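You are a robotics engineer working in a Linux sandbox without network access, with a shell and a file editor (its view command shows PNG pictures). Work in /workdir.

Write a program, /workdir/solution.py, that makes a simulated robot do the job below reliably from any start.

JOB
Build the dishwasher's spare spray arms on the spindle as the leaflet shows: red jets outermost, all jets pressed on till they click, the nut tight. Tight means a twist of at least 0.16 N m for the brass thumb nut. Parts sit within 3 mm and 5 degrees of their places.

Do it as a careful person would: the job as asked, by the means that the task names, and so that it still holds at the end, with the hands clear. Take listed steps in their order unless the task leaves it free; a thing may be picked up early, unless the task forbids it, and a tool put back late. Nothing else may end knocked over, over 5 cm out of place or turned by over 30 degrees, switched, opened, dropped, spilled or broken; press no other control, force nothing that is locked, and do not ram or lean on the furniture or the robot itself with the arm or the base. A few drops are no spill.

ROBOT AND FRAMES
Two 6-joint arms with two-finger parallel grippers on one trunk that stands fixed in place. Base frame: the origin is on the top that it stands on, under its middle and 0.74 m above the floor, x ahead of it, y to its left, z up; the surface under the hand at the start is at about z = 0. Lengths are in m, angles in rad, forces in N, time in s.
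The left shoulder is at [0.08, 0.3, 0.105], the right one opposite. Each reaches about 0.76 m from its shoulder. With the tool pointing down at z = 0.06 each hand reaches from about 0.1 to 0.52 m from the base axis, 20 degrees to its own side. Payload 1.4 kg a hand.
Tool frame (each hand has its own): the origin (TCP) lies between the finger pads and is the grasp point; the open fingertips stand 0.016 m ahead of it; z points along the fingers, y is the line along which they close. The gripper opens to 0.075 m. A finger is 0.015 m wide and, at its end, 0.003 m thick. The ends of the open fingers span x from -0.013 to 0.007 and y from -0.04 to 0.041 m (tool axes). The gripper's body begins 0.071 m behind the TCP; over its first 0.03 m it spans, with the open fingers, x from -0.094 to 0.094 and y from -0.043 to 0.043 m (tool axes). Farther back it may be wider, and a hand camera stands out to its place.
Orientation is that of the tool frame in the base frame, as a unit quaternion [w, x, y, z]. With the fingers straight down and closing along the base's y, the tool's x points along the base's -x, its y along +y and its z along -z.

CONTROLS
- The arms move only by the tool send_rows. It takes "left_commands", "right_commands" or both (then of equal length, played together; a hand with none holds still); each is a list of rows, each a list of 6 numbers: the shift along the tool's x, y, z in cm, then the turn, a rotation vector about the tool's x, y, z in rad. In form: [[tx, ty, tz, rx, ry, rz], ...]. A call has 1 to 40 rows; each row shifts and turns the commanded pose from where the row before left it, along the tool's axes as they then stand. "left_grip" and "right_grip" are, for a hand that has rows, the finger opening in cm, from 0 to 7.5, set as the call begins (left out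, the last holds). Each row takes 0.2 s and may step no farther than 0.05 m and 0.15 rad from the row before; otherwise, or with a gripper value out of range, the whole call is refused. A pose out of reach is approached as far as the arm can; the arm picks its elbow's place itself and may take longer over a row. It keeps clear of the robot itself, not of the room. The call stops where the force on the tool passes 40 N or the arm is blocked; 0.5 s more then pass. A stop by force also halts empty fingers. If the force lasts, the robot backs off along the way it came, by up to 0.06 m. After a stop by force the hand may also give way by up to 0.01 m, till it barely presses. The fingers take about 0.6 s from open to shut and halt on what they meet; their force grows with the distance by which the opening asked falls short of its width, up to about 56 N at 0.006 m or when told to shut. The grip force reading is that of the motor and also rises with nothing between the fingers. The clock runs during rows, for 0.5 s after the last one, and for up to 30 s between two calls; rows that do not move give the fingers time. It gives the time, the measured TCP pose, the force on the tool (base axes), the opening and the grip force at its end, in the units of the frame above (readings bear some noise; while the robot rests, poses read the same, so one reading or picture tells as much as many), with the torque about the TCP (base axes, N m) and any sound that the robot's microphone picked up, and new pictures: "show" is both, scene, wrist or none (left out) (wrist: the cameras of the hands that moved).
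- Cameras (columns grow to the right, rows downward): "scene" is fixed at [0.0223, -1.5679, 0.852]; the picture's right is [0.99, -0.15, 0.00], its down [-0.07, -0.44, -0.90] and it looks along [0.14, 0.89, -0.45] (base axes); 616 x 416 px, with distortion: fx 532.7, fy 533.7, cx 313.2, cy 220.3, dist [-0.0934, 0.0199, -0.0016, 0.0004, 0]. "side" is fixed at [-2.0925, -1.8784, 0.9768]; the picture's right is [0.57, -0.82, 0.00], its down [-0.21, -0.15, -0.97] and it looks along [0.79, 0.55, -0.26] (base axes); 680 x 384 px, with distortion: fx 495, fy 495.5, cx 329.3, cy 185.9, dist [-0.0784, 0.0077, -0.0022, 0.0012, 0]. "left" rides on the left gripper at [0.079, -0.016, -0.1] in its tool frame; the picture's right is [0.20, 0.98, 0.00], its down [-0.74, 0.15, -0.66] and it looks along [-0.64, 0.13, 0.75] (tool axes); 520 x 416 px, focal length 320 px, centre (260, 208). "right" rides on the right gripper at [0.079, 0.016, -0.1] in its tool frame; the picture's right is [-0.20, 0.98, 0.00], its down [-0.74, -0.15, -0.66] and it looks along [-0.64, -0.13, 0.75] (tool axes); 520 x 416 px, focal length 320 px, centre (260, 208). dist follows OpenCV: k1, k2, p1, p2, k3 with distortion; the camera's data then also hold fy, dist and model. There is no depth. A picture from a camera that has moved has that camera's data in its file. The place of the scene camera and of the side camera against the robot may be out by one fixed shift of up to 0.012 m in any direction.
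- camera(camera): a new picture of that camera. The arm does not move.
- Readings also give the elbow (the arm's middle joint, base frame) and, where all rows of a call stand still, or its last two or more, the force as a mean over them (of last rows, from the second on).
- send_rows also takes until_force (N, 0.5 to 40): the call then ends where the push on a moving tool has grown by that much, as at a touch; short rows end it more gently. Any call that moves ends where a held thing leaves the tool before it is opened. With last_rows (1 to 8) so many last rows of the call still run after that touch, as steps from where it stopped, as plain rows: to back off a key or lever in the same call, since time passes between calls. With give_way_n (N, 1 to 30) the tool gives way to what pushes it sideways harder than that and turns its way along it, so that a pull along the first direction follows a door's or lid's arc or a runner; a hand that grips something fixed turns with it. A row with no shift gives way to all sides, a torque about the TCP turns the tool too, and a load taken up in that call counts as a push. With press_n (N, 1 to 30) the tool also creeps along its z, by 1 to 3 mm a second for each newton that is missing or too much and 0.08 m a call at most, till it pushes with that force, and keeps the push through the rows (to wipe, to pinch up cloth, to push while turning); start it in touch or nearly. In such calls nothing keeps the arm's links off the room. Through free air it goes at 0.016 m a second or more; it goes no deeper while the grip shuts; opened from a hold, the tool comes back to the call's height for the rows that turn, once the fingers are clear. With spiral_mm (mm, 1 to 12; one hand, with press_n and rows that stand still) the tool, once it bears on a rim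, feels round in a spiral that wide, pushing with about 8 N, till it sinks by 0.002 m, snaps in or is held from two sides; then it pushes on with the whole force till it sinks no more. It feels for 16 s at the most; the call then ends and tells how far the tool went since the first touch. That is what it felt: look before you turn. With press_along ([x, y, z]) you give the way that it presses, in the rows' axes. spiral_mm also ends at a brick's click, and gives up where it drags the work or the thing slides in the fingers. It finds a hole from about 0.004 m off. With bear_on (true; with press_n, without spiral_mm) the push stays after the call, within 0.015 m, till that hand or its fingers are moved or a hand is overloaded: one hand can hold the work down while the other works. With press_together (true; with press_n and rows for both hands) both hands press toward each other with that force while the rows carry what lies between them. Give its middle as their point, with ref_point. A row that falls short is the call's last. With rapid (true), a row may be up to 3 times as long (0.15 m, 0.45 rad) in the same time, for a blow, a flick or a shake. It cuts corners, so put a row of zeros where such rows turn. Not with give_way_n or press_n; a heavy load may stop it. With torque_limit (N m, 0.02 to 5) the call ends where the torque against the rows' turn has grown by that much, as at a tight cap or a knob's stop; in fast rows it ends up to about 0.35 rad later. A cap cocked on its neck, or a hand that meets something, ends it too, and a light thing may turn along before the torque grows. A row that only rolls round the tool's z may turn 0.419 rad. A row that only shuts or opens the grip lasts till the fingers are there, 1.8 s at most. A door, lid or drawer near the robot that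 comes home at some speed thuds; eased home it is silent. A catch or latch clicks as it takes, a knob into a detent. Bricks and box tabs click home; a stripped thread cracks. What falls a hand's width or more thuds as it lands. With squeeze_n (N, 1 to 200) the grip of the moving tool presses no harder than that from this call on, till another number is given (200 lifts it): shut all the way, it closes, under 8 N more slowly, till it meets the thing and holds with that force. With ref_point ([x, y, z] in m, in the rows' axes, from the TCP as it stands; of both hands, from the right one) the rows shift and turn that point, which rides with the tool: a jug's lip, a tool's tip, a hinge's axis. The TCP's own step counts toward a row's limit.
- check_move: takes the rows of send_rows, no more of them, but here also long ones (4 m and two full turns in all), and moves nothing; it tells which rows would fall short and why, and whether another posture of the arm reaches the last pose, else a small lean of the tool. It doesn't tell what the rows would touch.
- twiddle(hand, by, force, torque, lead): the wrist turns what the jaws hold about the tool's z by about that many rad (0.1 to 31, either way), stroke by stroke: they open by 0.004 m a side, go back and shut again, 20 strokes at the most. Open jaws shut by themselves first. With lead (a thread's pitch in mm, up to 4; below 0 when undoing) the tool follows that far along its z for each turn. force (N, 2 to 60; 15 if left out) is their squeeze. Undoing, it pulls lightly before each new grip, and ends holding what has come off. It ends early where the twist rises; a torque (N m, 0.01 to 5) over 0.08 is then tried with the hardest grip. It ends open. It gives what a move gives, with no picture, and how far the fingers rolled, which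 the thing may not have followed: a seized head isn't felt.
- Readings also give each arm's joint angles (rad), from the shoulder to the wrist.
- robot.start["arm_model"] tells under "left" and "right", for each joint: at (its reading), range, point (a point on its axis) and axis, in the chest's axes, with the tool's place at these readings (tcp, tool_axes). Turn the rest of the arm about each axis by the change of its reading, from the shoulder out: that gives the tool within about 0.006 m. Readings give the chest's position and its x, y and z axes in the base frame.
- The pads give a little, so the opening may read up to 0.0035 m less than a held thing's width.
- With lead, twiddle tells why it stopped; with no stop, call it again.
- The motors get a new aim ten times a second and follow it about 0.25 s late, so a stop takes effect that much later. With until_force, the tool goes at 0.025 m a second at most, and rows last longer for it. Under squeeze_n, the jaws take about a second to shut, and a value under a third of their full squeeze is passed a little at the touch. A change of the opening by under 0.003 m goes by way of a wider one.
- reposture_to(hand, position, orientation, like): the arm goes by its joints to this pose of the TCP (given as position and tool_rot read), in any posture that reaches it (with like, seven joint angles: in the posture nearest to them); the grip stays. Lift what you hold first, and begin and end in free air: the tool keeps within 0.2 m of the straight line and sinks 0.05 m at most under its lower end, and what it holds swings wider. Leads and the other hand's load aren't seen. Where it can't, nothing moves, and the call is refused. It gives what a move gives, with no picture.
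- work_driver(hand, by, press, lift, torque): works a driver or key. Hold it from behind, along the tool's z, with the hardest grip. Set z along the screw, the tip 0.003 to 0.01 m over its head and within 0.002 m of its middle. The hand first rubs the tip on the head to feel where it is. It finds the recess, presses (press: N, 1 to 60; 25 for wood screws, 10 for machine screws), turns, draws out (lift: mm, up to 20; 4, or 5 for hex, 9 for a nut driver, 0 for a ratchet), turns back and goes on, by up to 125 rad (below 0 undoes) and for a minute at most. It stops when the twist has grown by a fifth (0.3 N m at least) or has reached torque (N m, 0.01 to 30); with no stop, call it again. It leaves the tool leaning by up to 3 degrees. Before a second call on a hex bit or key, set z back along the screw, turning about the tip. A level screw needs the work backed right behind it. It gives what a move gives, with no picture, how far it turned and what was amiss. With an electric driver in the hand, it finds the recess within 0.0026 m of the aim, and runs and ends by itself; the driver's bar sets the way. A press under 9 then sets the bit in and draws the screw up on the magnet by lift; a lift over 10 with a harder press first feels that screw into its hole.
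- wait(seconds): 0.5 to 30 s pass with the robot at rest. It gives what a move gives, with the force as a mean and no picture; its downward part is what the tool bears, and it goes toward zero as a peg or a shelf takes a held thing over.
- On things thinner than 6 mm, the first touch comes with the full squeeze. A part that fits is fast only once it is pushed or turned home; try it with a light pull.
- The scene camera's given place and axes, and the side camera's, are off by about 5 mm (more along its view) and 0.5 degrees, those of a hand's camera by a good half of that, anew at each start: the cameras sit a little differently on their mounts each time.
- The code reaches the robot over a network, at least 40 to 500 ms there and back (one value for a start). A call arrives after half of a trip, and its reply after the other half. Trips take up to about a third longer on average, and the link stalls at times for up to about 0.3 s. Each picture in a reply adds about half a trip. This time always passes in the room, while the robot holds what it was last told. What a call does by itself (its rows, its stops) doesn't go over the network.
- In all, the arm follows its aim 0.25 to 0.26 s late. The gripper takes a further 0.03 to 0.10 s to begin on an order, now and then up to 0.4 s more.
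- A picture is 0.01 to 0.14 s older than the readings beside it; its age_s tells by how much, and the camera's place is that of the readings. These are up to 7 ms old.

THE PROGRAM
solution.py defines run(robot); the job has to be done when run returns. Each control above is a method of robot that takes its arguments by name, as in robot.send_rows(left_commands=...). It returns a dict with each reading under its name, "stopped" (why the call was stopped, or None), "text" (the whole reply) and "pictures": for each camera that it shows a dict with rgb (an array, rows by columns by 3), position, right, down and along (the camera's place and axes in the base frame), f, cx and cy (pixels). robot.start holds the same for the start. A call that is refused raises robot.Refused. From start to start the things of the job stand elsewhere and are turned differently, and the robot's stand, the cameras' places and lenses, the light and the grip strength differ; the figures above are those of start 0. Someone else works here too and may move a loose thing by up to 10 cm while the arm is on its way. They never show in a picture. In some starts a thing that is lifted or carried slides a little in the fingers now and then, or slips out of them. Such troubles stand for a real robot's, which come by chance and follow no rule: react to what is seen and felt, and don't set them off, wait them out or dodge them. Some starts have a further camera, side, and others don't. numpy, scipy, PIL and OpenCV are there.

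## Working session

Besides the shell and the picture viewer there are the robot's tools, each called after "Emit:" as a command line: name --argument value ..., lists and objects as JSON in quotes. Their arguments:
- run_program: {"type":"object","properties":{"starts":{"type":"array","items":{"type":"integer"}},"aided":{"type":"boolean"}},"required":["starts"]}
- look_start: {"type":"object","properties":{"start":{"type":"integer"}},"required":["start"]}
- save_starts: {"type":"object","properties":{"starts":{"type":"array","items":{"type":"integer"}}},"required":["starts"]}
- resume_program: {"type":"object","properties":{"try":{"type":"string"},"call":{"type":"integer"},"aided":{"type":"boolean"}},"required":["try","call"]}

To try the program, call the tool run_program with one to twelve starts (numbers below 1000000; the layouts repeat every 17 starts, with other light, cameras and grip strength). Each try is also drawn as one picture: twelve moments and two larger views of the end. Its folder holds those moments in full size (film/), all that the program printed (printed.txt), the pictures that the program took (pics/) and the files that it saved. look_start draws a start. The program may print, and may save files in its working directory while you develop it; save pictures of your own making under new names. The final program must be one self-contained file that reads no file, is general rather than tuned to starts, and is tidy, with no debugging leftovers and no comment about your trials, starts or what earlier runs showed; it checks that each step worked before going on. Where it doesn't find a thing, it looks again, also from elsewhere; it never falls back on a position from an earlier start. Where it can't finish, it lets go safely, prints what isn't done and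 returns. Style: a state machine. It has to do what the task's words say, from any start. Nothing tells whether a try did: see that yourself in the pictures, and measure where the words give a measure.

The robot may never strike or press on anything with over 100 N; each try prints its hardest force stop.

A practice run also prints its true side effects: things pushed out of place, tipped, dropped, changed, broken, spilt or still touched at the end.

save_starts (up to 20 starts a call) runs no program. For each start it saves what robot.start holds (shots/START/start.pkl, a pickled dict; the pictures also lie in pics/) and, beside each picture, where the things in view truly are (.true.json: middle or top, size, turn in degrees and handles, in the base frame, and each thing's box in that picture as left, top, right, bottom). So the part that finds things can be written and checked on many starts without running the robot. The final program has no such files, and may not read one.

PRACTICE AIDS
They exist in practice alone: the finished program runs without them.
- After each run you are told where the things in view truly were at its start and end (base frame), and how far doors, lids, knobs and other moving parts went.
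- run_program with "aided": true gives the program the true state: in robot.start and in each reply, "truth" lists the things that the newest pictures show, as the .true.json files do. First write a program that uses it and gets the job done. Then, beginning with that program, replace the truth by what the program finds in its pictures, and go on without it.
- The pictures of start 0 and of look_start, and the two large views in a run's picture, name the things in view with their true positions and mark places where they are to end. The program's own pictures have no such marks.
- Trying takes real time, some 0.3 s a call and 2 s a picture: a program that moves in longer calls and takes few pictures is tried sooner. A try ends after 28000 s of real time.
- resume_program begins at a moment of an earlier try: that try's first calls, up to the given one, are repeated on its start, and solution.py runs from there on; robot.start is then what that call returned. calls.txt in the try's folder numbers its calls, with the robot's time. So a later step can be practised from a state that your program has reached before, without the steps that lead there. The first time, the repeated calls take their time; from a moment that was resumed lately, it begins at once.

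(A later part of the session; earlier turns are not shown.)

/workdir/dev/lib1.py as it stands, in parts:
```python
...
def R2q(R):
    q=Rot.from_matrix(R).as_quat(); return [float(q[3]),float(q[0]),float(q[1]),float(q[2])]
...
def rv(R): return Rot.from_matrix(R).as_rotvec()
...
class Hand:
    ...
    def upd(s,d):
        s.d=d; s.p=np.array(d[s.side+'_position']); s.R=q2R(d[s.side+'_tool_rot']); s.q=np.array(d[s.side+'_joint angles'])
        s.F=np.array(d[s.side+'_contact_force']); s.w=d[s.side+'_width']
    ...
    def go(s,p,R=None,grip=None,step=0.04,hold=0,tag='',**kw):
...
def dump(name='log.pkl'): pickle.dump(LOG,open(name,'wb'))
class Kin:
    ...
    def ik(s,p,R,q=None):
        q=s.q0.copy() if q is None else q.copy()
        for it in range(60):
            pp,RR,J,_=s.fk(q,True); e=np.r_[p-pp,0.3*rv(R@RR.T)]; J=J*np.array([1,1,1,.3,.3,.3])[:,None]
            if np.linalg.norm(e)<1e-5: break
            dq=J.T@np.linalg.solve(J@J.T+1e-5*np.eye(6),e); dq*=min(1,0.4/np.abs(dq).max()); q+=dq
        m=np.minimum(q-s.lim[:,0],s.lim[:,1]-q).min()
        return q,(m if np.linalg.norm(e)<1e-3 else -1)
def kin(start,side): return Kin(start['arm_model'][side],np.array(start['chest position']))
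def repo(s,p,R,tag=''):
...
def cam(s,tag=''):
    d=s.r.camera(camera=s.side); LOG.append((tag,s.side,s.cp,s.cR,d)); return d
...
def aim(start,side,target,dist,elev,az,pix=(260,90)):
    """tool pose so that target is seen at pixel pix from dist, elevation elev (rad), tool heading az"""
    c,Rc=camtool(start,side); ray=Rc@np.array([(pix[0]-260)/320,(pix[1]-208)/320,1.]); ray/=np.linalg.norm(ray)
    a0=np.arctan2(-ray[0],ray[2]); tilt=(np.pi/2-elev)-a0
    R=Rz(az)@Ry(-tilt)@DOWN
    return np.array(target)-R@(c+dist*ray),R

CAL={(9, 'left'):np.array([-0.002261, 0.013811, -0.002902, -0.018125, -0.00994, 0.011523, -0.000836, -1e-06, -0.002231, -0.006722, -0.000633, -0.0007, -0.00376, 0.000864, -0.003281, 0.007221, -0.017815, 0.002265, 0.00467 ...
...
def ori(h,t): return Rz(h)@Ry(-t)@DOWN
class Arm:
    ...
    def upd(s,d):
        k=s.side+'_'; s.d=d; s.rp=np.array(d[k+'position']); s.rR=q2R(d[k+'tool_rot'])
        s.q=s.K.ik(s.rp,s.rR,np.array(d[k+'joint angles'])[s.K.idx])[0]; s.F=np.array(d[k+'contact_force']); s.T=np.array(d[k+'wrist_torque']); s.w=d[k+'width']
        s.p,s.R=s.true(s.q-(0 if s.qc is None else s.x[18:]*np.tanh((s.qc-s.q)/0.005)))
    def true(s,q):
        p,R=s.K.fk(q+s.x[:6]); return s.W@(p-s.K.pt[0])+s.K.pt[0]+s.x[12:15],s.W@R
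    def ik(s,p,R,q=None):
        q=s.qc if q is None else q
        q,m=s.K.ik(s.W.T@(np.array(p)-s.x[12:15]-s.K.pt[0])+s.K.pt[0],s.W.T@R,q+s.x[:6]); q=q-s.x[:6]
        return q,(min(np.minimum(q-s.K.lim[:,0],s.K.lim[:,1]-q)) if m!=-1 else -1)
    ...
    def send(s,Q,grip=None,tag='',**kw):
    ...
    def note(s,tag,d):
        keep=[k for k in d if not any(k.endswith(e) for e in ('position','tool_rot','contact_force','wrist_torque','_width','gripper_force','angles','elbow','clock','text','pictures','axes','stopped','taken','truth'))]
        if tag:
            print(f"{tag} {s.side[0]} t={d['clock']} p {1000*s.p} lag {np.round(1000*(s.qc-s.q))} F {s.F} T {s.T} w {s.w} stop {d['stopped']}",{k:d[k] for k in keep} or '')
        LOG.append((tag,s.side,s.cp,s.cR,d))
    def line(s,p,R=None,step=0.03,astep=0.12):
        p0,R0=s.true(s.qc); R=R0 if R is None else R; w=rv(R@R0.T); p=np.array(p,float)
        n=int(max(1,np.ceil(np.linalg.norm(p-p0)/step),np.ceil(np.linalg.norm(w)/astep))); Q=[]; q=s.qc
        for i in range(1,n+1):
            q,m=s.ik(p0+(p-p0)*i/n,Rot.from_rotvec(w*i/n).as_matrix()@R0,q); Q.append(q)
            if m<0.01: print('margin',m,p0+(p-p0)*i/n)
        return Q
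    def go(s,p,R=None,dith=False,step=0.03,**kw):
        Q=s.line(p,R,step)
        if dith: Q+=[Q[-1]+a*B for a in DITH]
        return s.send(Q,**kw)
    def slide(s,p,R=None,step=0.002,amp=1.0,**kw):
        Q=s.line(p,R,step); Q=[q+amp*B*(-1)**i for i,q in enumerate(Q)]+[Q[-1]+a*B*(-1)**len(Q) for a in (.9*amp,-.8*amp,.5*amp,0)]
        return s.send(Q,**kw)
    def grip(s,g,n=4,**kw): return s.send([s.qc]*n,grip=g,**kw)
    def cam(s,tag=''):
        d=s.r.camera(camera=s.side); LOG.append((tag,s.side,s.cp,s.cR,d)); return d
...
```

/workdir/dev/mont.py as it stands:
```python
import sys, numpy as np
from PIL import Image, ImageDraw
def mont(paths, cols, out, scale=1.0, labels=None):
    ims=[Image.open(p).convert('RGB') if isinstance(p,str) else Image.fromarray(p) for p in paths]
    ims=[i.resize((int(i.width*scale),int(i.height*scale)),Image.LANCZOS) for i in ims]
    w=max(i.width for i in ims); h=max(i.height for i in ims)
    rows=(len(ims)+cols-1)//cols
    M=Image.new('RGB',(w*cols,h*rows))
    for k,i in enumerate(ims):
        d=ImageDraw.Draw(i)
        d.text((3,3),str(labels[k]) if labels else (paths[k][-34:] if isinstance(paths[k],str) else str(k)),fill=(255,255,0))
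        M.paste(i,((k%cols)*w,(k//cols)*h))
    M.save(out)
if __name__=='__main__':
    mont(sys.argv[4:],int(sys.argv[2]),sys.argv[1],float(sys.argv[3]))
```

View /workdir/pics/m1.png

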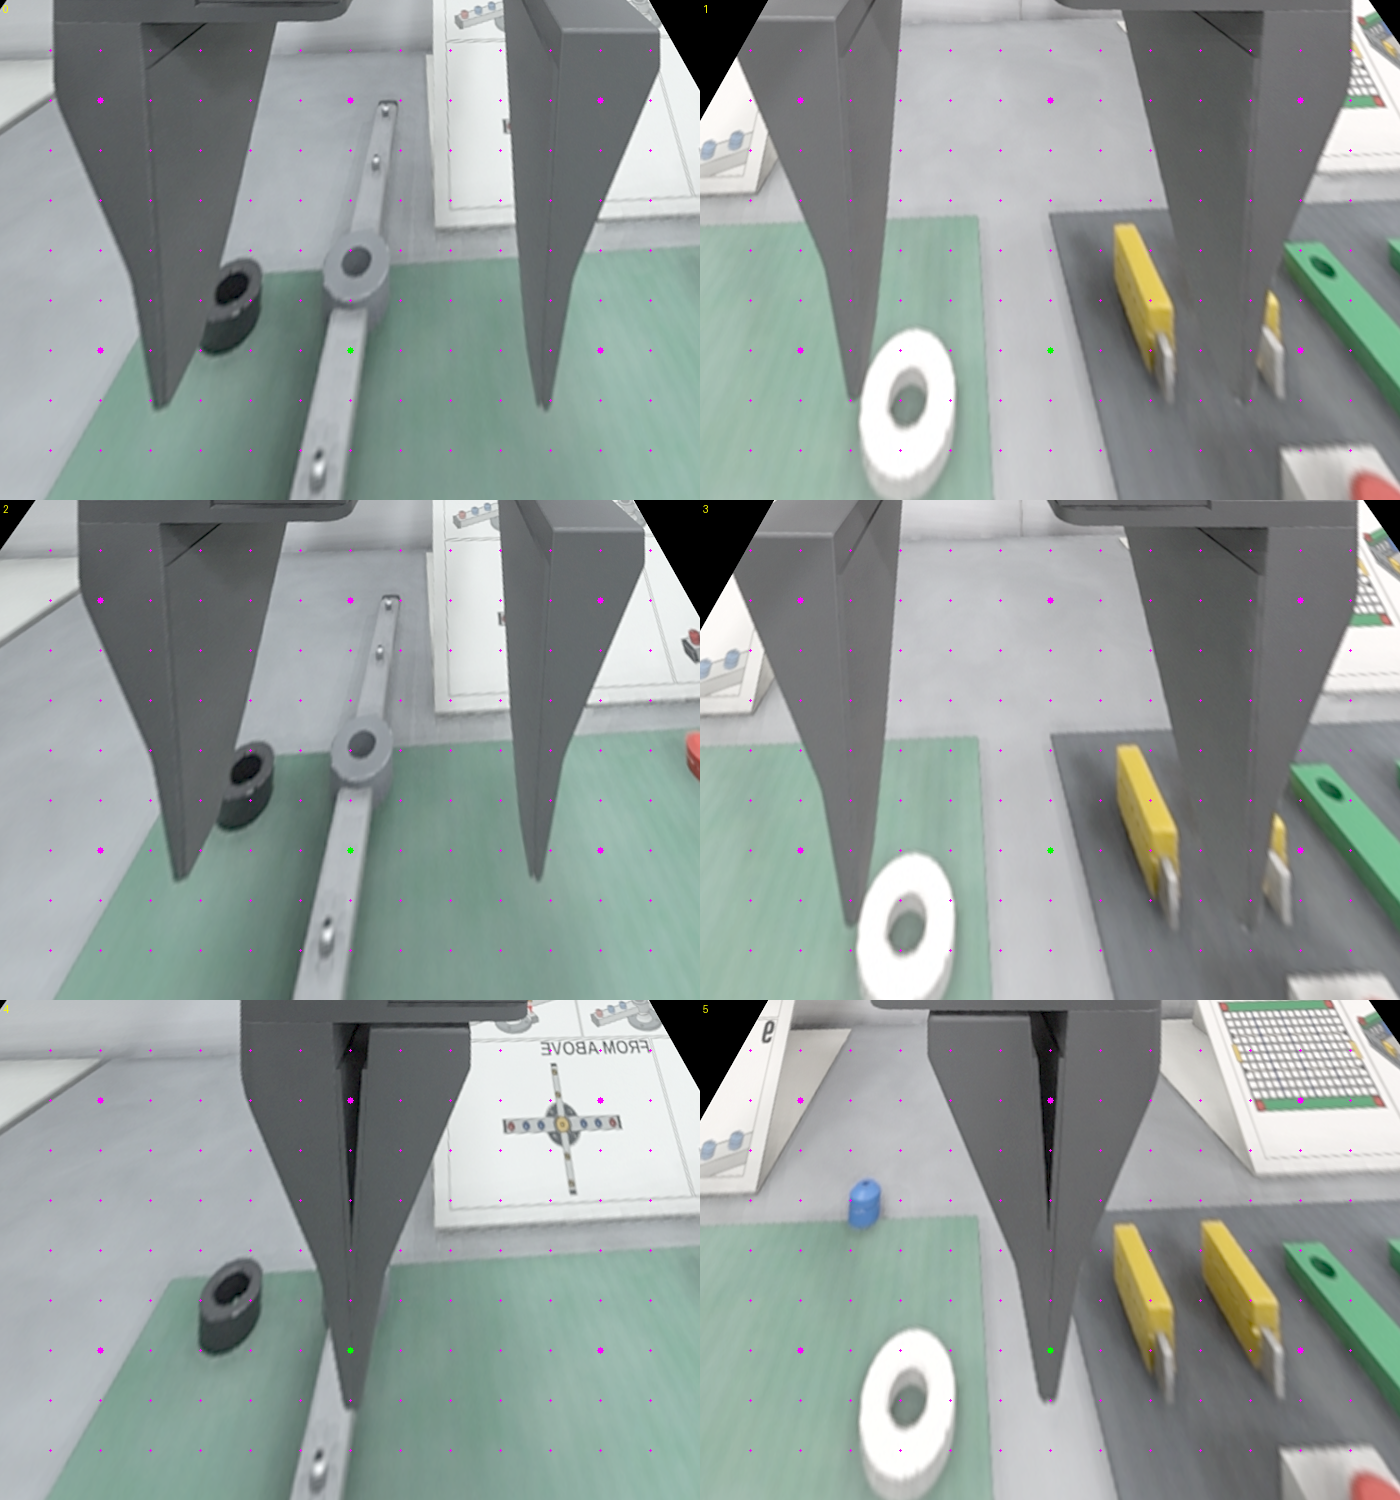

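```bash
cd /workdir
sed -n '/^def run/,$p' runs/009_start9/solution.py; tail -30 runs/009_start9/printed.txt | cut -c1-200
```

```text
def run(robot):
    H=Hand(robot,'right'); K=kin(robot.start,'right')
    p0=np.array([0.36,-0.2,0.10]); R0=Rz(0.3)@Ry(-0.2)@DOWN
    H.repo(p0,R0)
    q0,_=K.ik(p0,R0)
    out=[]
    B=np.array([6,18,10,16,11,11])*1e-3
    def path(qs,tag,qt):
        rows=[]
        for q in qs:
            p,R=K.fk(q); rows+=H.rows(p,R,0.049,0.149); H.cp=p;H.cR=R
        for i in range(0,len(rows),40): H.upd(robot.send_rows(right_commands=rows[i:i+40]))
        qm,_=K.ik(H.p,H.R,q0); out.append((tag,qt,qm,K.fk(qt)[0],H.p,H.F,H.d['clock']))
        return qm
    rng=np.random.default_rng(0)
    pats={'a':[2.2,-2.2,2.2,-1.9,1.6,-1.4,1.2,-1,.8,-.6,.4,0,0],
          'b':list(np.repeat([2,-1.7,1.45,-1.25,1.1,-.95,.8,-.65,.5,-.3,0],2)),
          'c':[(-1)**k*a for k,a in enumerate(np.linspace(2.0,0.5,28))]+[0,0],
          'd':[(-1)**k*a for k,a in enumerate(np.linspace(1.5,0.5,16))]+[0,0],
          'e':list(np.repeat([(-1)**k*a for k,a in enumerate(np.linspace(1.6,0.4,16))],2))+[0,0]}
    for name,pat in pats.items():
        for k in range(8):
            qt,_=K.ik(p0+rng.uniform(-0.02,0.02,3),R0,q0)
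            path([qt],'pre',qt)
            path([qt+a*B for a in pat],name,qt)
    pickle.dump(out,open('out.pkl','wb'))
 repo right t=1.2 cmd [ 0.36 -0.2   0.1 ] err mm [-5.4 -0.7  0.3] rot deg [-0.29  2.36  0.63] F [5.6 1.5 2.3] stop None q [0.321 0.173 0.    1.721 1.091 1.566 0.01 ]
```

```bash
cd /workdir && sed -i 's/^B=np.array(\[6,18,10,16,11,11\])/B=np.array([6,18,-10,16,11,11])/' dev/lib1.py && cat dev/lib1.py > solution.py; cat >> solution.py <<'E'
def run(robot):
    R=Arm(robot,'right',9)
    try:
        for pos,h,t in (([0.30,-0.2,0.10],0.4,0.1),([0.45,-0.2,0.09],0.3,0.3)):
          for amp in (0,0.8,1.0,1.2,1.5,-1,-0.8):
            P=np.array(pos); Ro=ori(h,t); R.go(P+[0.01,0.01,0.01],Ro); R.go(P,Ro,dith=True); out=[1000*(R.p-P)]
            for k in range(3):
                P=P-[0,0,0.01]
                if amp>=0: R.slide(P,Ro,amp=amp)
                else:
                    q,_=R.ik(P,Ro); q0=R.ik(P+[0,0,0.01],Ro)[0]; s=-amp*np.abs(B)*np.tanh((q-q0)/0.002); R.send([q0+(q-q0)*f+s for f in np.linspace(0,1,6)])
                out.append(1000*(R.p-P))
            print(amp,np.round(out,1).tolist(),np.round(np.degrees(rv(R.R@ori(h,t).T)),1))
    finally: dump()
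E
```

```text
(no output)
```

Emit:
run_program --starts '[9]'

```text
start 9: the program ran to its end; ended at 171 s after 70 calls; force stops 0; side effects: none; picture: runs/012_start9/film.png
truly, at the start (base frame, m): slide ring middle [0.454, 0.255, 0.008], turned 77.0 degrees; wide wash arm middle [0.14, 0.075, 0.013], turned -96.0 degrees; spacer bush middle [0.503, -0.366, 0.011], turned 35.0 degrees; thin rinse arm middle [0.508, -0.31, 0.013], turned -177.0 degrees; brass thumb nut middle [0.297, -0.047, 0.011], turned -104.0 degrees; wash jet middle [0.317, 0.088, 0.011], turned -45.0 degrees; wash jet middle [0.505, 0.083, 0.011], turned 117.0 degrees; wash jet middle [0.527, 0.22, 0.01], turned 12.0 degrees; wash jet middle [0.507, -0.084, 0.011], turned -112.0 degrees; drive jet middle [0.382, 0.014, 0.011], turned 24.0 degrees; drive jet middle [0.5, -0.126, 0.011], turned 40.0 degrees; rinse jet middle [0.367, -0.237, 0.011], turned 134.0 degrees; rinse jet middle [0.34, -0.171, 0.011], turned -174.0 degrees; rinse jet middle [0.231, -0.303, 0.011], turned 158.0 degrees; rinse jet middle [0.169, -0.264, 0.008], turned -123.0 degrees; push pin middle [0.409, 0.385, 0.024], turned -90.0 degrees
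truly, at the end (base frame, m): slide ring middle [0.454, 0.255, 0.008], turned 77.0 degrees; wide wash arm middle [0.14, 0.075, 0.013], turned -96.0 degrees; spacer bush middle [0.503, -0.366, 0.011], turned 35.0 degrees; thin rinse arm middle [0.508, -0.31, 0.013], turned -177.0 degrees; brass thumb nut middle [0.297, -0.047, 0.011], turned -104.0 degrees; wash jet middle [0.317, 0.088, 0.011], turned -45.0 degrees; wash jet middle [0.505, 0.083, 0.011], turned 117.0 degrees; wash jet middle [0.527, 0.22, 0.01], turned 12.0 degrees; wash jet middle [0.507, -0.084, 0.011], turned -112.0 degrees; drive jet middle [0.382, 0.014, 0.011], turned 24.0 degrees; drive jet middle [0.5, -0.126, 0.011], turned 40.0 degrees; rinse jet middle [0.367, -0.237, 0.011], turned 134.0 degrees; rinse jet middle [0.34, -0.171, 0.011], turned -174.0 degrees; rinse jet middle [0.231, -0.303, 0.011], turned 158.0 degrees; rinse jet middle [0.169, -0.264, 0.008], turned -123.0 degrees; push pin middle [0.409, 0.385, 0.024], turned -90.0 degrees
0 [[-0.6, 1.5, 0.3], [-0.7, 1.5, 4.1], [0.0, 1.1, 4.9], [0.7, 1.7, 6.2]] [ 0.1 -0.6  0.2]
0.8 [[-0.7, 0.7, 0.4], [-0.5, 0.8, 2.0], [-0.4, 0.5, 2.5], [-0.0, 0.4, 4.3]] [-0.1 -0.4  0.1]
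1.0 [[-0.0, 0.4, 1.2], [-0.2, -0.0, 2.6], [-0.5, -0.4, 3.1], [0.4, -0.5, 4.3]] [-0.1 -0.3 -0.1]
1.2 [[0.3, 0.0, 0.9], [-0.4, -0.1, 2.9], [-0.3, -0.4, 4.3], [-0.5, -0.1, 4.7]] [-0.3 -0.1  0.1]
1.5 [[-0.1, 0.4, 1.9], [0.1, 0.8, 3.8], [0.1, 0.4, 4.3], [-0.1, -0.1, 4.2]] [-0.3 -0.2  0.1]
-1 [[0.1, 0.6, 2.8], [0.6, 0.8, 1.4], [0.5, 0.5, 1.2], [-0.1, -0.2, 1.2]] [-0.4 -0.1  0.1]
-0.8 [[-0.1, -0.0, 2.7], [0.3, -0.4, 3.0], [1.6, -0.1, 3.1], [0.8, -0.9, 3.4]] [-0.3 -0.2 -0.1]
0 [[-1.8, -1.2, -2.8], [-0.5, -0.7, 1.7], [0.0, -0.4, 3.8], [0.1, -0.8, 5.0]] [-0.3 -0.   0.1]
0.8 [[-1.0, 0.2, -1.5], [-0.4, 0.3, 2.2], [-0.9, 0.0, 3.1], [-0.5, -0.7, 4.3]] [-0.3  0.   0.1]
1.0 [[-1.5, 0.1, -1.2], [-2.0, -0.6, 0.2], [-1.3, -0.4, 1.6], [-0.7, -0.8, 4.2]] [-0.4  0.   0.2]
1.2 [[-1.3, 0.4, -1.1], [-2.2, -0.9, -0.1], [-2.4, -1.4, 0.1], [-1.0, -0.4, 3.1]] [-0.4  0.1  0.3]
1.5 [[-1.1, -1.2, -1.6], [-1.0, -1.2, 0.8], [-1.6, -0.8, 1.7], [-0.3, -1.0, 4.5]] [-0.4 -0.   0.2]
-1 [[-2.2, -0.4, 0.1], [-0.3, 0.1, 2.0], [-0.1, 0.3, 3.0], [-0.3, 0.0, 3.8]] [-0.5 -0.2  0.3]
-0.8 [[-1.7, -0.9, -1.0], [-1.1, 0.3, -0.3], [-0.7, -0.5, 0.9], [-1.0, -0.3, 2.3]] [-0.5  0.1  0.3]
```

```bash
cd /workdir && python3 - <<'E'
import pickle,numpy as np
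st=pickle.load(open('/workdir/shots/9/start.pkl','rb'))
def plain(v):
    if isinstance(v,dict): return {k:plain(x) for k,x in v.items() if k!='rgb'}
    if isinstance(v,np.ndarray): return v.tolist()
    return v
S={k:plain(st[k]) for k in ('arm_model','chest position','left_tool_rot','right_tool_rot','left_position','right_position')}
S['pictures']={k:plain(st['pictures'][k]) for k in ('left','right')}
s=open('/workdir/dev/lib1.py').read()+f"\nST={S!r}\n"+'''
G=np.array([0,0,0.014])
def gpose(xy,z,h,t,clear=0.0015):
    R=ori(h,t); return np.array([xy[0],xy[1],z+clear+0.007*abs(np.sin(t))+0.002*np.cos(t)])-R@G,R
def settle(s,p,R,tol=0.0005,ztol=0.001,n=5,tag='settle',**kw):
    qd,_=s.ik(p,R); bias=getattr(s,'bias',np.zeros(6))
    for k in range(n):
        Q=s.line(*s.true(qd+bias),step=0.003 if np.linalg.norm(s.p-p)<0.04 else 0.02); Q=[q+1.2*B*(-1)**i for i,q in enumerate(Q)]
        s.send(Q+[Q[-1]*0+qd+bias+a*B*(-1)**len(Q) for a in (1.6,-1.6,1.4,-1.2,1.0,-.8,.5,0)],**kw); e=s.p-p
        bias=bias+0.8*(qd-s.q)
        if np.hypot(*e[:2])<tol and abs(e[2])<ztol: break
    s.bias=bias; print(tag,k,'err',np.round(1000*e,1),np.round(np.degrees(rv(s.R@R.T)),1),'bias',np.round(1000*bias),'t',s.d['clock'])
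Arm.settle=settle
def pick(A,xy,z,dia,h,t,clear=0.0015,sq=200):
    p,R=gpose(xy,z,h,t,clear); A.bias=np.zeros(6)
    A.go(p+[0,0,0.04],R,grip=min(7.5,100*dia+1.6)); A.settle(p+[0,0,0.006],R,tol=0.0015,ztol=0.003); A.settle(p,R,tol=0.001); A.cam('pre')
    A.grip(0,6,tag='grip',squeeze_n=sq); A.cam('grip'); off=A.R.T@(np.array([xy[0],xy[1],z])-A.p); off[1]=0; A.off=off; A.up=A.R.T@[0,0,1]
    A.go(A.p+[0,0,0.03],R,tag='lift'); print('off',off)
def held(A,P,h,t):
    R=ori(h,t); return np.array(P)-R@A.off,R
def resync(A):
    d=A.r.reposture_to(hand=A.side,position=[float(v) for v in A.rp],orientation=R2q(A.rR)); p,R,q=A.rp,A.rR,A.q; A.upd(d); A.cp,A.cR,A.qc=p,R,q
SP=np.array([0.3887,-0.0602])
def thread(A,h,t,zseat,dia,drop=0.002):
    A.bias=np.zeros(6); p,R=held(A,[*SP,0.124],h,t); A.go([A.p[0],A.p[1],p[2]+0.005]); A.go(p+[0,0,0.005],R); A.settle(p,R); A.cam('hover')
    for z in (0.113,0.103,0.093):
        p,R=held(A,[*SP,z],h,t); A.settle(p,R,n=2,tol=0.0007,ztol=0.002); A.note('z',A.d)
    A.cam('on'); p,R=held(A,[*SP,zseat+drop],h,t); A.settle(p,R,n=2,tol=0.001,ztol=0.002); A.note('seat',A.d); A.cam('seat')
    A.grip(100*dia+1.2,tag='open'); A.go([A.p[0],A.p[1],0.14],R,tag='up'); A.cam('after')
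'''
open('/workdir/dev/lib2.py','w').write(s)
E
cat dev/lib2.py > solution.py; cat >> solution.py <<'E'
def run(robot):
    L=Arm(robot,'left',9,ST); R=Arm(robot,'right',9,ST)
    try:
        pick(L,(0.454,0.255),0.003,0.034,-0.1,0.15)
        L.go([0.3,0.15,0.08]); p,Ro=held(L,[0.24,-0.0,0.004],-0.9,0.15); L.go(p+[0,0,0.04],Ro); L.settle(p,Ro,tol=0.001); P=L.p+L.R@L.off; print('put',P)
        L.grip(5); L.go(L.p+[0,0,0.08]); L.go([0.3,0.3,0.13],ori(0,0.15),grip=7.5)
        R.go([0.25,-0.15,0.12],ori(0.6,0.25)); pick(R,P[:2],0.003,0.034,1.0,0.25)
        thread(R,0.63,0.25,0.029,0.034)
        R.go([0.25,-0.06,0.14],ori(1.0,0.25)); 
        pick(R,(0.14,0.075),0.0,0.044,np.radians(84-20),0.3,clear=0.008)
        thread(R,np.radians(90-20),0.3,0.038,0.044)
        for az in (0.2,0.7,1.2):
            p,Ro=aim(ST,'right',[*SP,0.05],0.25,0.9,az); R.go(p,Ro,tag='look'); R.cam('look')
    finally: dump()
E
sed -i 's/return R.T@(pic\[.position.\]-p)/return R.T@(np.array(pic["position"])-p)/' solution.py dev/lib2.py
```

```text
(no output)
```

Emit:
run_program --starts '[9]' --aided true

```text
start 9: the program ran to its end; ended at 194 s after 94 calls; force stops 0; side effects: none; picture: runs/013_start9/film.png
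truly, at the start (base frame, m): slide ring middle [0.454, 0.255, 0.008], turned 77.0 degrees; wide wash arm middle [0.14, 0.075, 0.013], turned -96.0 degrees; spacer bush middle [0.503, -0.366, 0.011], turned 35.0 degrees; thin rinse arm middle [0.508, -0.31, 0.013], turned -177.0 degrees; brass thumb nut middle [0.297, -0.047, 0.011], turned -104.0 degrees; wash jet middle [0.317, 0.088, 0.011], turned -45.0 degrees; wash jet middle [0.505, 0.083, 0.011], turned 117.0 degrees; wash jet middle [0.527, 0.22, 0.01], turned 12.0 degrees; wash jet middle [0.507, -0.084, 0.011], turned -112.0 degrees; drive jet middle [0.382, 0.014, 0.011], turned 24.0 degrees; drive jet middle [0.5, -0.126, 0.011], turned 40.0 degrees; rinse jet middle [0.367, -0.237, 0.011], turned 134.0 degrees; rinse jet middle [0.34, -0.171, 0.011], turned -174.0 degrees; rinse jet middle [0.231, -0.303, 0.011], turned 158.0 degrees; rinse jet middle [0.169, -0.264, 0.008], turned -123.0 degrees; push pin middle [0.409, 0.385, 0.024], turned -90.0 degrees
truly, at the end (base frame, m): slide ring middle [0.389, -0.06, 0.034], turned 9.0 degrees; wide wash arm middle [0.389, -0.06, 0.051], turned -90.0 degrees; spacer bush middle [0.503, -0.366, 0.011], turned 35.0 degrees; thin rinse arm middle [0.508, -0.31, 0.013], turned -177.0 degrees; brass thumb nut middle [0.297, -0.047, 0.011], turned -104.0 degrees; wash jet middle [0.317, 0.088, 0.011], turned -45.0 degrees; wash jet middle [0.505, 0.083, 0.011], turned 117.0 degrees; wash jet middle [0.527, 0.22, 0.01], turned 12.0 degrees; wash jet middle [0.507, -0.084, 0.011], turned -112.0 degrees; drive jet middle [0.382, 0.014, 0.011], turned 24.0 degrees; drive jet middle [0.5, -0.126, 0.011], turned 40.0 degrees; rinse jet middle [0.367, -0.237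, 0.011], turned 134.0 degrees; rinse jet middle [0.34, -0.171, 0.011], turned -174.0 degrees; rinse jet middle [0.231, -0.303, 0.011], turned 158.0 degrees; rinse jet middle [0.169, -0.264, 0.008], turned -123.0 degrees; push pin middle [0.309, 0.385, 0.024], turned -90.0 degrees
. -30.   1. -10.  -5.   1.] F [7.3 5.  0.9] T [-0.07  0.11 -0.03] w 0.0438 stop None {"right joints allow a turn about the tool's z of": [2.618, -1.571], 'head pan, tilt': [-0.023, 1.014]}
settle 0 err [-0.6 -0.1 -0.3] [-0.2  0.1  0.2] bias [ -4. -30.   1. -11.  -5.   2.] t 170.6
z r t=170.6 p [386.4988 -64.6285 126.4043] lag [ -3. -30.   1. -11.  -5.   3.] F [5.6 3.2 0.7] T [-0.06  0.05  0.01] w 0.0438 stop None {"right joints allow a turn about the tool's z of": [2.618, -1.571], 'head pan, tilt': [-0.023, 1.014]}
settle 1 err [ 0.3 -2.1  4. ] [-0.2 -0.5 -0.1] bias [ -1. -18.   8. -22. -10.   3.] t 176.5
z r t=176.5 p [387.3903 -66.5924 120.7119] lag [ -0. -17.   9. -23. -11.   3.] F [2.9 1.9 0.7] T [ 0.    0.04 -0.01] w 0.0438 stop None {"right joints allow a turn about the tool's z of": [2.618, -1.571], 'head pan, tilt': [-0.023, 1.014]}
settle 1 err [ 0.  -1.9 -0.9] [-0.4 -0.3 -0.1] bias [  1.  -3.  -7. -13. -19.   5.] t 182.6
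seat r t=182.6 p [387.1766 -66.4189  62.7473] lag [  1.  -2.  -8. -12. -20.   5.] F [-2.  -2.2 -1.4] T [-0.08  0.03  0.  ] w 0.0438 stop None {"right joints allow a turn about the tool's z of": [2.618, -1.571], 'head pan, tilt': [-0.023, 1.014]}
open r t=184.7 p [386.9008 -65.4195  62.7722] lag [  1.  -3.  -7. -12. -14.   5.] F [-2.9 -1.7 -1.9] T [-0.06  0.01  0.01] w 0.0554 stop None {'left_mean force': [-0.12, -0.16, -0.22], 'right_mean force': [-2.35, -1.9, -1.43], "right joints allow a turn about the tool's z of": [2.618, -1.571], 'head pan, tilt': [-0.023, 1.014]}
up r t=186.0 p [393.2323 -60.3873 138.568 ] lag [ -1.   4. -14.  44.  -0.  -0.] F [-2.5 -2.1 -2.6] T [ 0.07 -0.08 -0.01] w 0.0554 stop None {"right joints allow a turn about the tool's z of": [2.618, -1.571], 'head pan, tilt': [-0.023, 1.014]}
look r t=189.0 p [346.4581 -67.4133 167.1777] lag [  4. -26.   6.  16.  13.  37.] F [4.5 1.7 1.2] T [ 0.07 -0.04  0.02] w 0.0554 stop None {"right joints allow a turn about the tool's z of": [1.571, -2.618], 'head pan, tilt': [-0.023, 1.014]}
look r t=191.0 p [350.4291 -89.7991 169.0697] lag [-11. -22.  10. -10. -24. -32.] F [3.5 3.3 1.6] T [-0.09 -0.01 -0.04] w 0.0554 stop None {"right joints allow a turn about the tool's z of": [2.094, -2.094], 'head pan, tilt': [-0.023, 1.014]}
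look r t=193.1 p [ 370.0182 -104.7491  175.1953] lag [ -9.  21. -24.  26. -23. -33.] F [-4.5 -1.2 -3.3] T [-0.01 -0.06 -0.1 ] w 0.0554 stop None {"right joints allow a turn about the tool's z of": [2.793, -1.396], 'head pan, tilt': [-0.023, 1.014]}
```

```bash
cd /workdir && sed -i 's/,.head pan, tilt.: \[[^]]*\]//' runs/013_start9/printed.txt; sed 's/{.*//' runs/013_start9/printed.txt | cut -c1-170; sed -i "s/'stopped','taken','truth'/'stopped','taken','truth','z of','pan, tilt','mean force'/" dev/lib1.py dev/lib2.py; python3 dev/mont.py pics/m1.png 4 1 $(ls runs/013_start9/pics/*_right.png | tail -15)
```

```text
settle 1 err [-0.6  0.4 -1.3] [-0.1  0.1  0.2] bias [ 1.  6.  3. -3.  3. -3.] t 6.8
settle 4 err [-1.1  0.5 -1.3] [0.  0.4 0. ] bias [ 2.  2. -4. -2.  4. -0.] t 19.6
grip l t=22.1 p [450.8888 255.9128  20.1832] lag [ 2.  1. -3. -3.  2. -0.] F [-0.8 -0.2  0.6] T [0.02 0.   0.  ] w 0.0328 stop None 
lift l t=23.4 p [451.9166 255.6823  36.1784] lag [ -1. -22. -21.  33.  -2.  -1.] F [ 1.3  0.  -3.4] T [-0.01 -0.12  0.  ] w 0.0328 stop None 
off [-0.0007  0.      0.0175]
settle 4 err [ 0.   0.5 -0.6] [ 0.2 -0.1  0. ] bias [ 2.  4. -0.  1. -5.  1.] t 40.6
put [0.24   0.0005 0.0033]
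settle 0 err [ 0.8 -1.2  1.9] [-0.2  0.1 -0.5] bias [ 2.  1.  5. -8. -0. -3.] t 55.5
settle 4 err [ 0.2 -0.7 -1.3] [-0.1  0.  -0. ] bias [ 3.  1. -5.  2. -4.  2.] t 68.7
grip r t=71.2 p [237.8769  -2.6442  20.545 ] lag [ 1.  1. -5.  2. -4.  3.] F [-1.7 -2.1  0.3] T [-0.02 -0.04 -0.03] w 0.0328 stop None 
lift r t=72.4 p [239.0986  -0.7235  40.7422] lag [  0. -22. -12.  29.   1.   0.] F [ 0.2  0.4 -2.8] T [ 0.04 -0.04  0.  ] w 0.0328 stop None 
off [0.0006 0.     0.018 ]
settle 4 err [-0.3  0.4 -0.8] [-0.1 -0.   0.1] bias [-4. -6.  2. -0. -3. -0.] t 88.8
settle 1 err [-0.4  0.9 -0.5] [-0.1  0.1  0.3] bias [ -3. -16.  10.  -9.  -2.   3.] t 94.8
z r t=94.8 p [385.2134 -61.5612 130.011 ] lag [ -3. -17.  11. -10.  -2.   3.] F [3.9 2.5 0.2] T [-0.02  0.07  0.02] w 0.0328 stop None 
settle 1 err [-0.   0.6 -0.1] [ 0.1 -0.2  0.3] bias [ -3. -20.  10.  -8.  -2.   6.] t 100.5
z r t=100.5 p [385.5736 -61.8498 120.4056] lag [ -3. -19.   9.  -7.  -1.   6.] F [4.2 2.2 1.3] T [-0.03  0.05  0.03] w 0.0328 stop None 
settle 1 err [-0.4 -1.4  4.1] [-0.  -0.4 -0.2] bias [ -2.  -5.  13. -17.  -5.   6.] t 106.4
z r t=106.4 p [385.1569 -63.8301 114.6695] lag [ -2.  -3.  13. -18.  -6.   5.] F [-0.9  0.1 -0.1] T [-0.01  0.03  0.02] w 0.0328 stop None 
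settle 1 err [ 0.2 -1.1  0.3] [-0.2 -0.2 -0.1] bias [ -1.   4.   7. -13. -10.   4.] t 112.3
seat r t=112.3 p [385.7392 -63.5822  48.8816] lag [ -1.   5.   6. -13. -11.   4.] F [0.9 0.7 0.2] T [-0.07  0.02  0.01] w 0.0328 stop None 
open r t=114.4 p [386.4177 -63.6187  48.8321] lag [  0.   4.   8. -12.  -9.   5.] F [-0.3  1.2  1.3] T [-0.09  0.04  0.01] w 0.0458 stop None 
up r t=116.0 p [389.3169 -60.7459 139.4733] lag [-3.  2. -6. 21. -5. -6.] F [-3.6 -2.5 -2.8] T [ 0.04 -0.08 -0.05] w 0.0458 stop None 
settle 1 err [ 1.4 -0.2 -0.1] [-0.  -0.  -0.1] bias [ 4.  4.  6. -6.  2.  6.] t 127.8
settle 4 err [ 0.6 -0.7 -1.6] [-0.3 -0.1 -0.1] bias [ 3. -2.  1.  0. -4.  4.] t 140.8
grip r t=143.3 p [138.7821  70.5912  23.7158] lag [ 3. -3.  1.  0. -4.  4.] F [ 0.1 -2.1  0.6] T [ 0.1   0.02 -0.01] w 0.0438 stop None 
lift r t=144.6 p [139.4053  66.9243  37.1371] lag [  2. -33. -21.  19.  -2.  -2.] F [-0.5  0.2 -4.4] T [0.04 0.01 0.02] w 0.0438 stop None 
off [0.0026 0.     0.024 ]
settle 4 err [-0.6  0.2 -2.4] [-0.2  0.4  0.1] bias [ -4. -13.  -7.  -7.  -8.  -2.] t 161.9
settle 1 err [-0.5  0.4 -3.3] [-0.4  0.4  0.2] bias [ -4. -29.   1. -10.  -5.   1.] t 167.7
z r t=167.7 p [386.6368 -64.077  133.3978] lag [ -4. -30.   1. -10.  -5.   1.] F [7.3 5.  0.9] T [-0.07  0.11 -0.03] w 0.0438 stop None 
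settle 0 err [-0.6 -0.1 -0.3] [-0.2  0.1  0.2] bias [ -4. -30.   1. -11.  -5.   2.] t 170.6
z r t=170.6 p [386.4988 -64.6285 126.4043] lag [ -3. -30.   1. -11.  -5.   3.] F [5.6 3.2 0.7] T [-0.06  0.05  0.01] w 0.0438 stop None 
settle 1 err [ 0.3 -2.1  4. ] [-0.2 -0.5 -0.1] bias [ -1. -18.   8. -22. -10.   3.] t 176.5
z r t=176.5 p [387.3903 -66.5924 120.7119] lag [ -0. -17.   9. -23. -11.   3.] F [2.9 1.9 0.7] T [ 0.    0.04 -0.01] w 0.0438 stop None 
settle 1 err [ 0.  -1.9 -0.9] [-0.4 -0.3 -0.1] bias [  1.  -3.  -7. -13. -19.   5.] t 182.6
seat r t=182.6 p [387.1766 -66.4189  62.7473] lag [  1.  -2.  -8. -12. -20.   5.] F [-2.  -2.2 -1.4] T [-0.08  0.03  0.  ] w 0.0438 stop None 
open r t=184.7 p [386.9008 -65.4195  62.7722] lag [  1.  -3.  -7. -12. -14.   5.] F [-2.9 -1.7 -1.9] T [-0.06  0.01  0.01] w 0.0554 stop None 
up r t=186.0 p [393.2323 -60.3873 138.568 ] lag [ -1.   4. -14.  44.  -0.  -0.] F [-2.5 -2.1 -2.6] T [ 0.07 -0.08 -0.01] w 0.0554 stop None 
look r t=189.0 p [346.4581 -67.4133 167.1777] lag [  4. -26.   6.  16.  13.  37.] F [4.5 1.7 1.2] T [ 0.07 -0.04  0.02] w 0.0554 stop None 
look r t=191.0 p [350.4291 -89.7991 169.0697] lag [-11. -22.  10. -10. -24. -32.] F [3.5 3.3 1.6] T [-0.09 -0.01 -0.04] w 0.0554 stop None 
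look r t=193.1 p [ 370.0182 -104.7491  175.1953] lag [ -9.  21. -24.  26. -23. -33.] F [-4.5 -1.2 -3.3] T [-0.01 -0.06 -0.1 ] w 0.0554 stop None 
```

View /workdir/pics/m1.png

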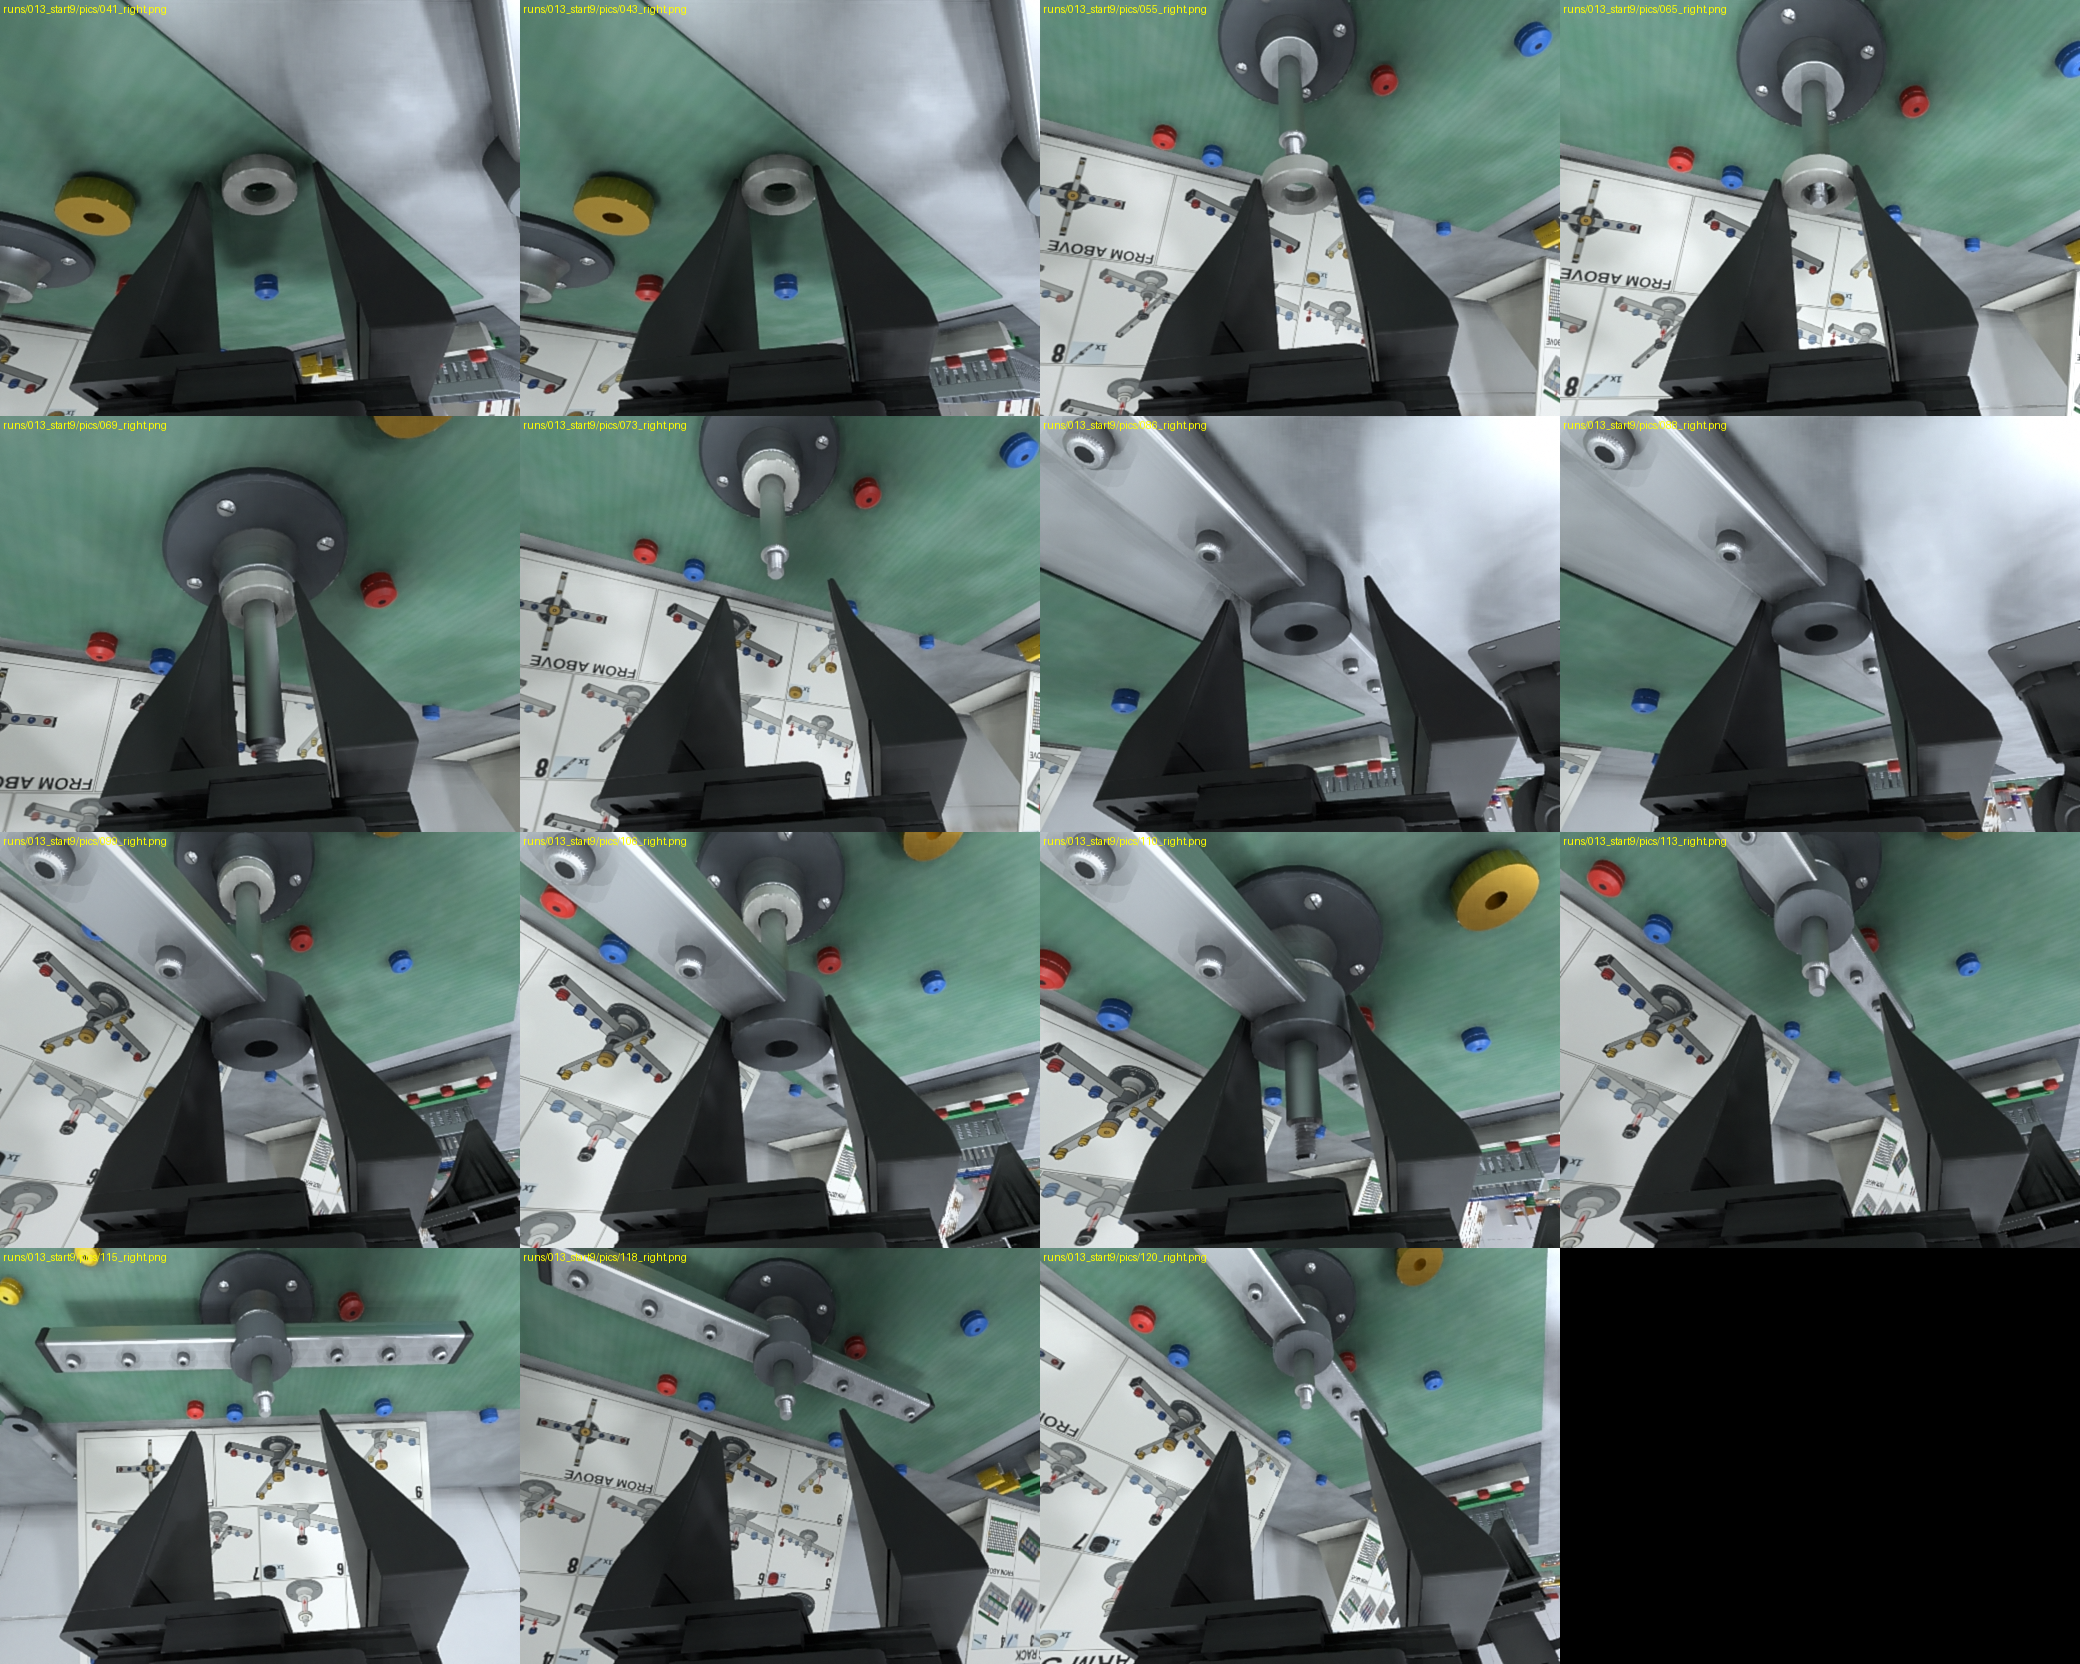

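```bash
cd /workdir && sed -n '/^def run/,$p' runs/008_start9/solution.py; ls runs/008_start9; cat runs/013_start9/calls.txt | tail -3
```

```text
def run(robot):
    H=Hand(robot,'right'); K=kin(robot.start,'right')
    p0=np.array([0.36,-0.2,0.10]); R0=Rz(0.3)@Ry(-0.2)@DOWN
    H.repo(p0,R0)
    q0,_=K.ik(p0,R0)
    out=[]
    B=np.array([6,18,10,16,11,11])*1e-3
    def path(qs,tag,qt):
        rows=[]
        for q in qs:
            p,R=K.fk(q); rows+=H.rows(p,R,0.049,0.149); H.cp=p;H.cR=R
        H.upd(robot.send_rows(right_commands=rows))
        qm,_=K.ik(H.p,H.R,q0); out.append((tag,qt,qm,K.fk(qt)[0],H.p,H.F,H.d['clock']))
        return qm
    rng=np.random.default_rng(0)
    pats={'a':[3,-2.6,2.2,-1.9,1.6,-1.4,1.2,-1,.8,-.6,.4,0,0],
          'b':list(np.repeat([2,-1.7,1.45,-1.25,1.1,-.95,.8,-.65,.5,-.3,0],2)),
          'c':[(-1)**k*a for k,a in enumerate(np.linspace(2.5,0.5,28))]+[0,0],
          'd':[(-1)**k*a for k,a in enumerate(np.linspace(4,0.5,16))]+[0,0],
          'e':list(np.repeat([(-1)**k*a for k,a in enumerate(np.linspace(1.6,0.4,16))],2))+[0,0]}
    for name,pat in pats.items():
        for k in range(10):
            qt,_=K.ik(p0+rng.uniform(-0.02,0.02,3),R0,q0)
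            path([qt],'pre',qt)
            path([qt+a*B for a in pat],name,qt)
    pickle.dump(out,open('out.pkl','wb'))
calls.txt
film
film.png
pics
printed.txt
solution.py
92 191.3 s camera
93 193.1 s send_rows
94 193.3 s camera
```

```bash
cd /workdir && cat dev/lib2.py > solution.py; cat >> solution.py <<'E'
def run(robot):
    R=Arm(robot,'right',9,ST); out=[]
    try:
        P=np.array([0.37,-0.15,0.10]); Ro=ori(0.5,0.25); R.go(P,Ro,dith=True); q0=R.qc.copy(); S=np.array([.6,1,-1,1,1,1])*1e-3
        for a in list(range(0,60,3))+list(range(60,-60,-3))+list(range(-60,1,3)):
            R.send([q0+a*S]); out.append((a,(R.q-q0)/S,R.d['clock']))
        for k in range(3):
            R.upd(robot.wait(seconds=3)); out.append((0,(R.q-q0)/S,R.d['clock']))
        for a in (40,0,-40,0,25,-25,20,-20,15,-15,0):
            R.send([q0+a*S]*2); out.append((a,(R.q-q0)/S,R.d['clock']))
        for a in (30,30,30,30,-30,-30,-30,-30,45,45,-45,-45,60,-60):
            R.send([q0+a*S,q0]); out.append((100+a,(R.q-q0)/S,R.d['clock']))
    finally: pickle.dump(out,open('out.pkl','wb'))
E
```

```text
(no output)
```

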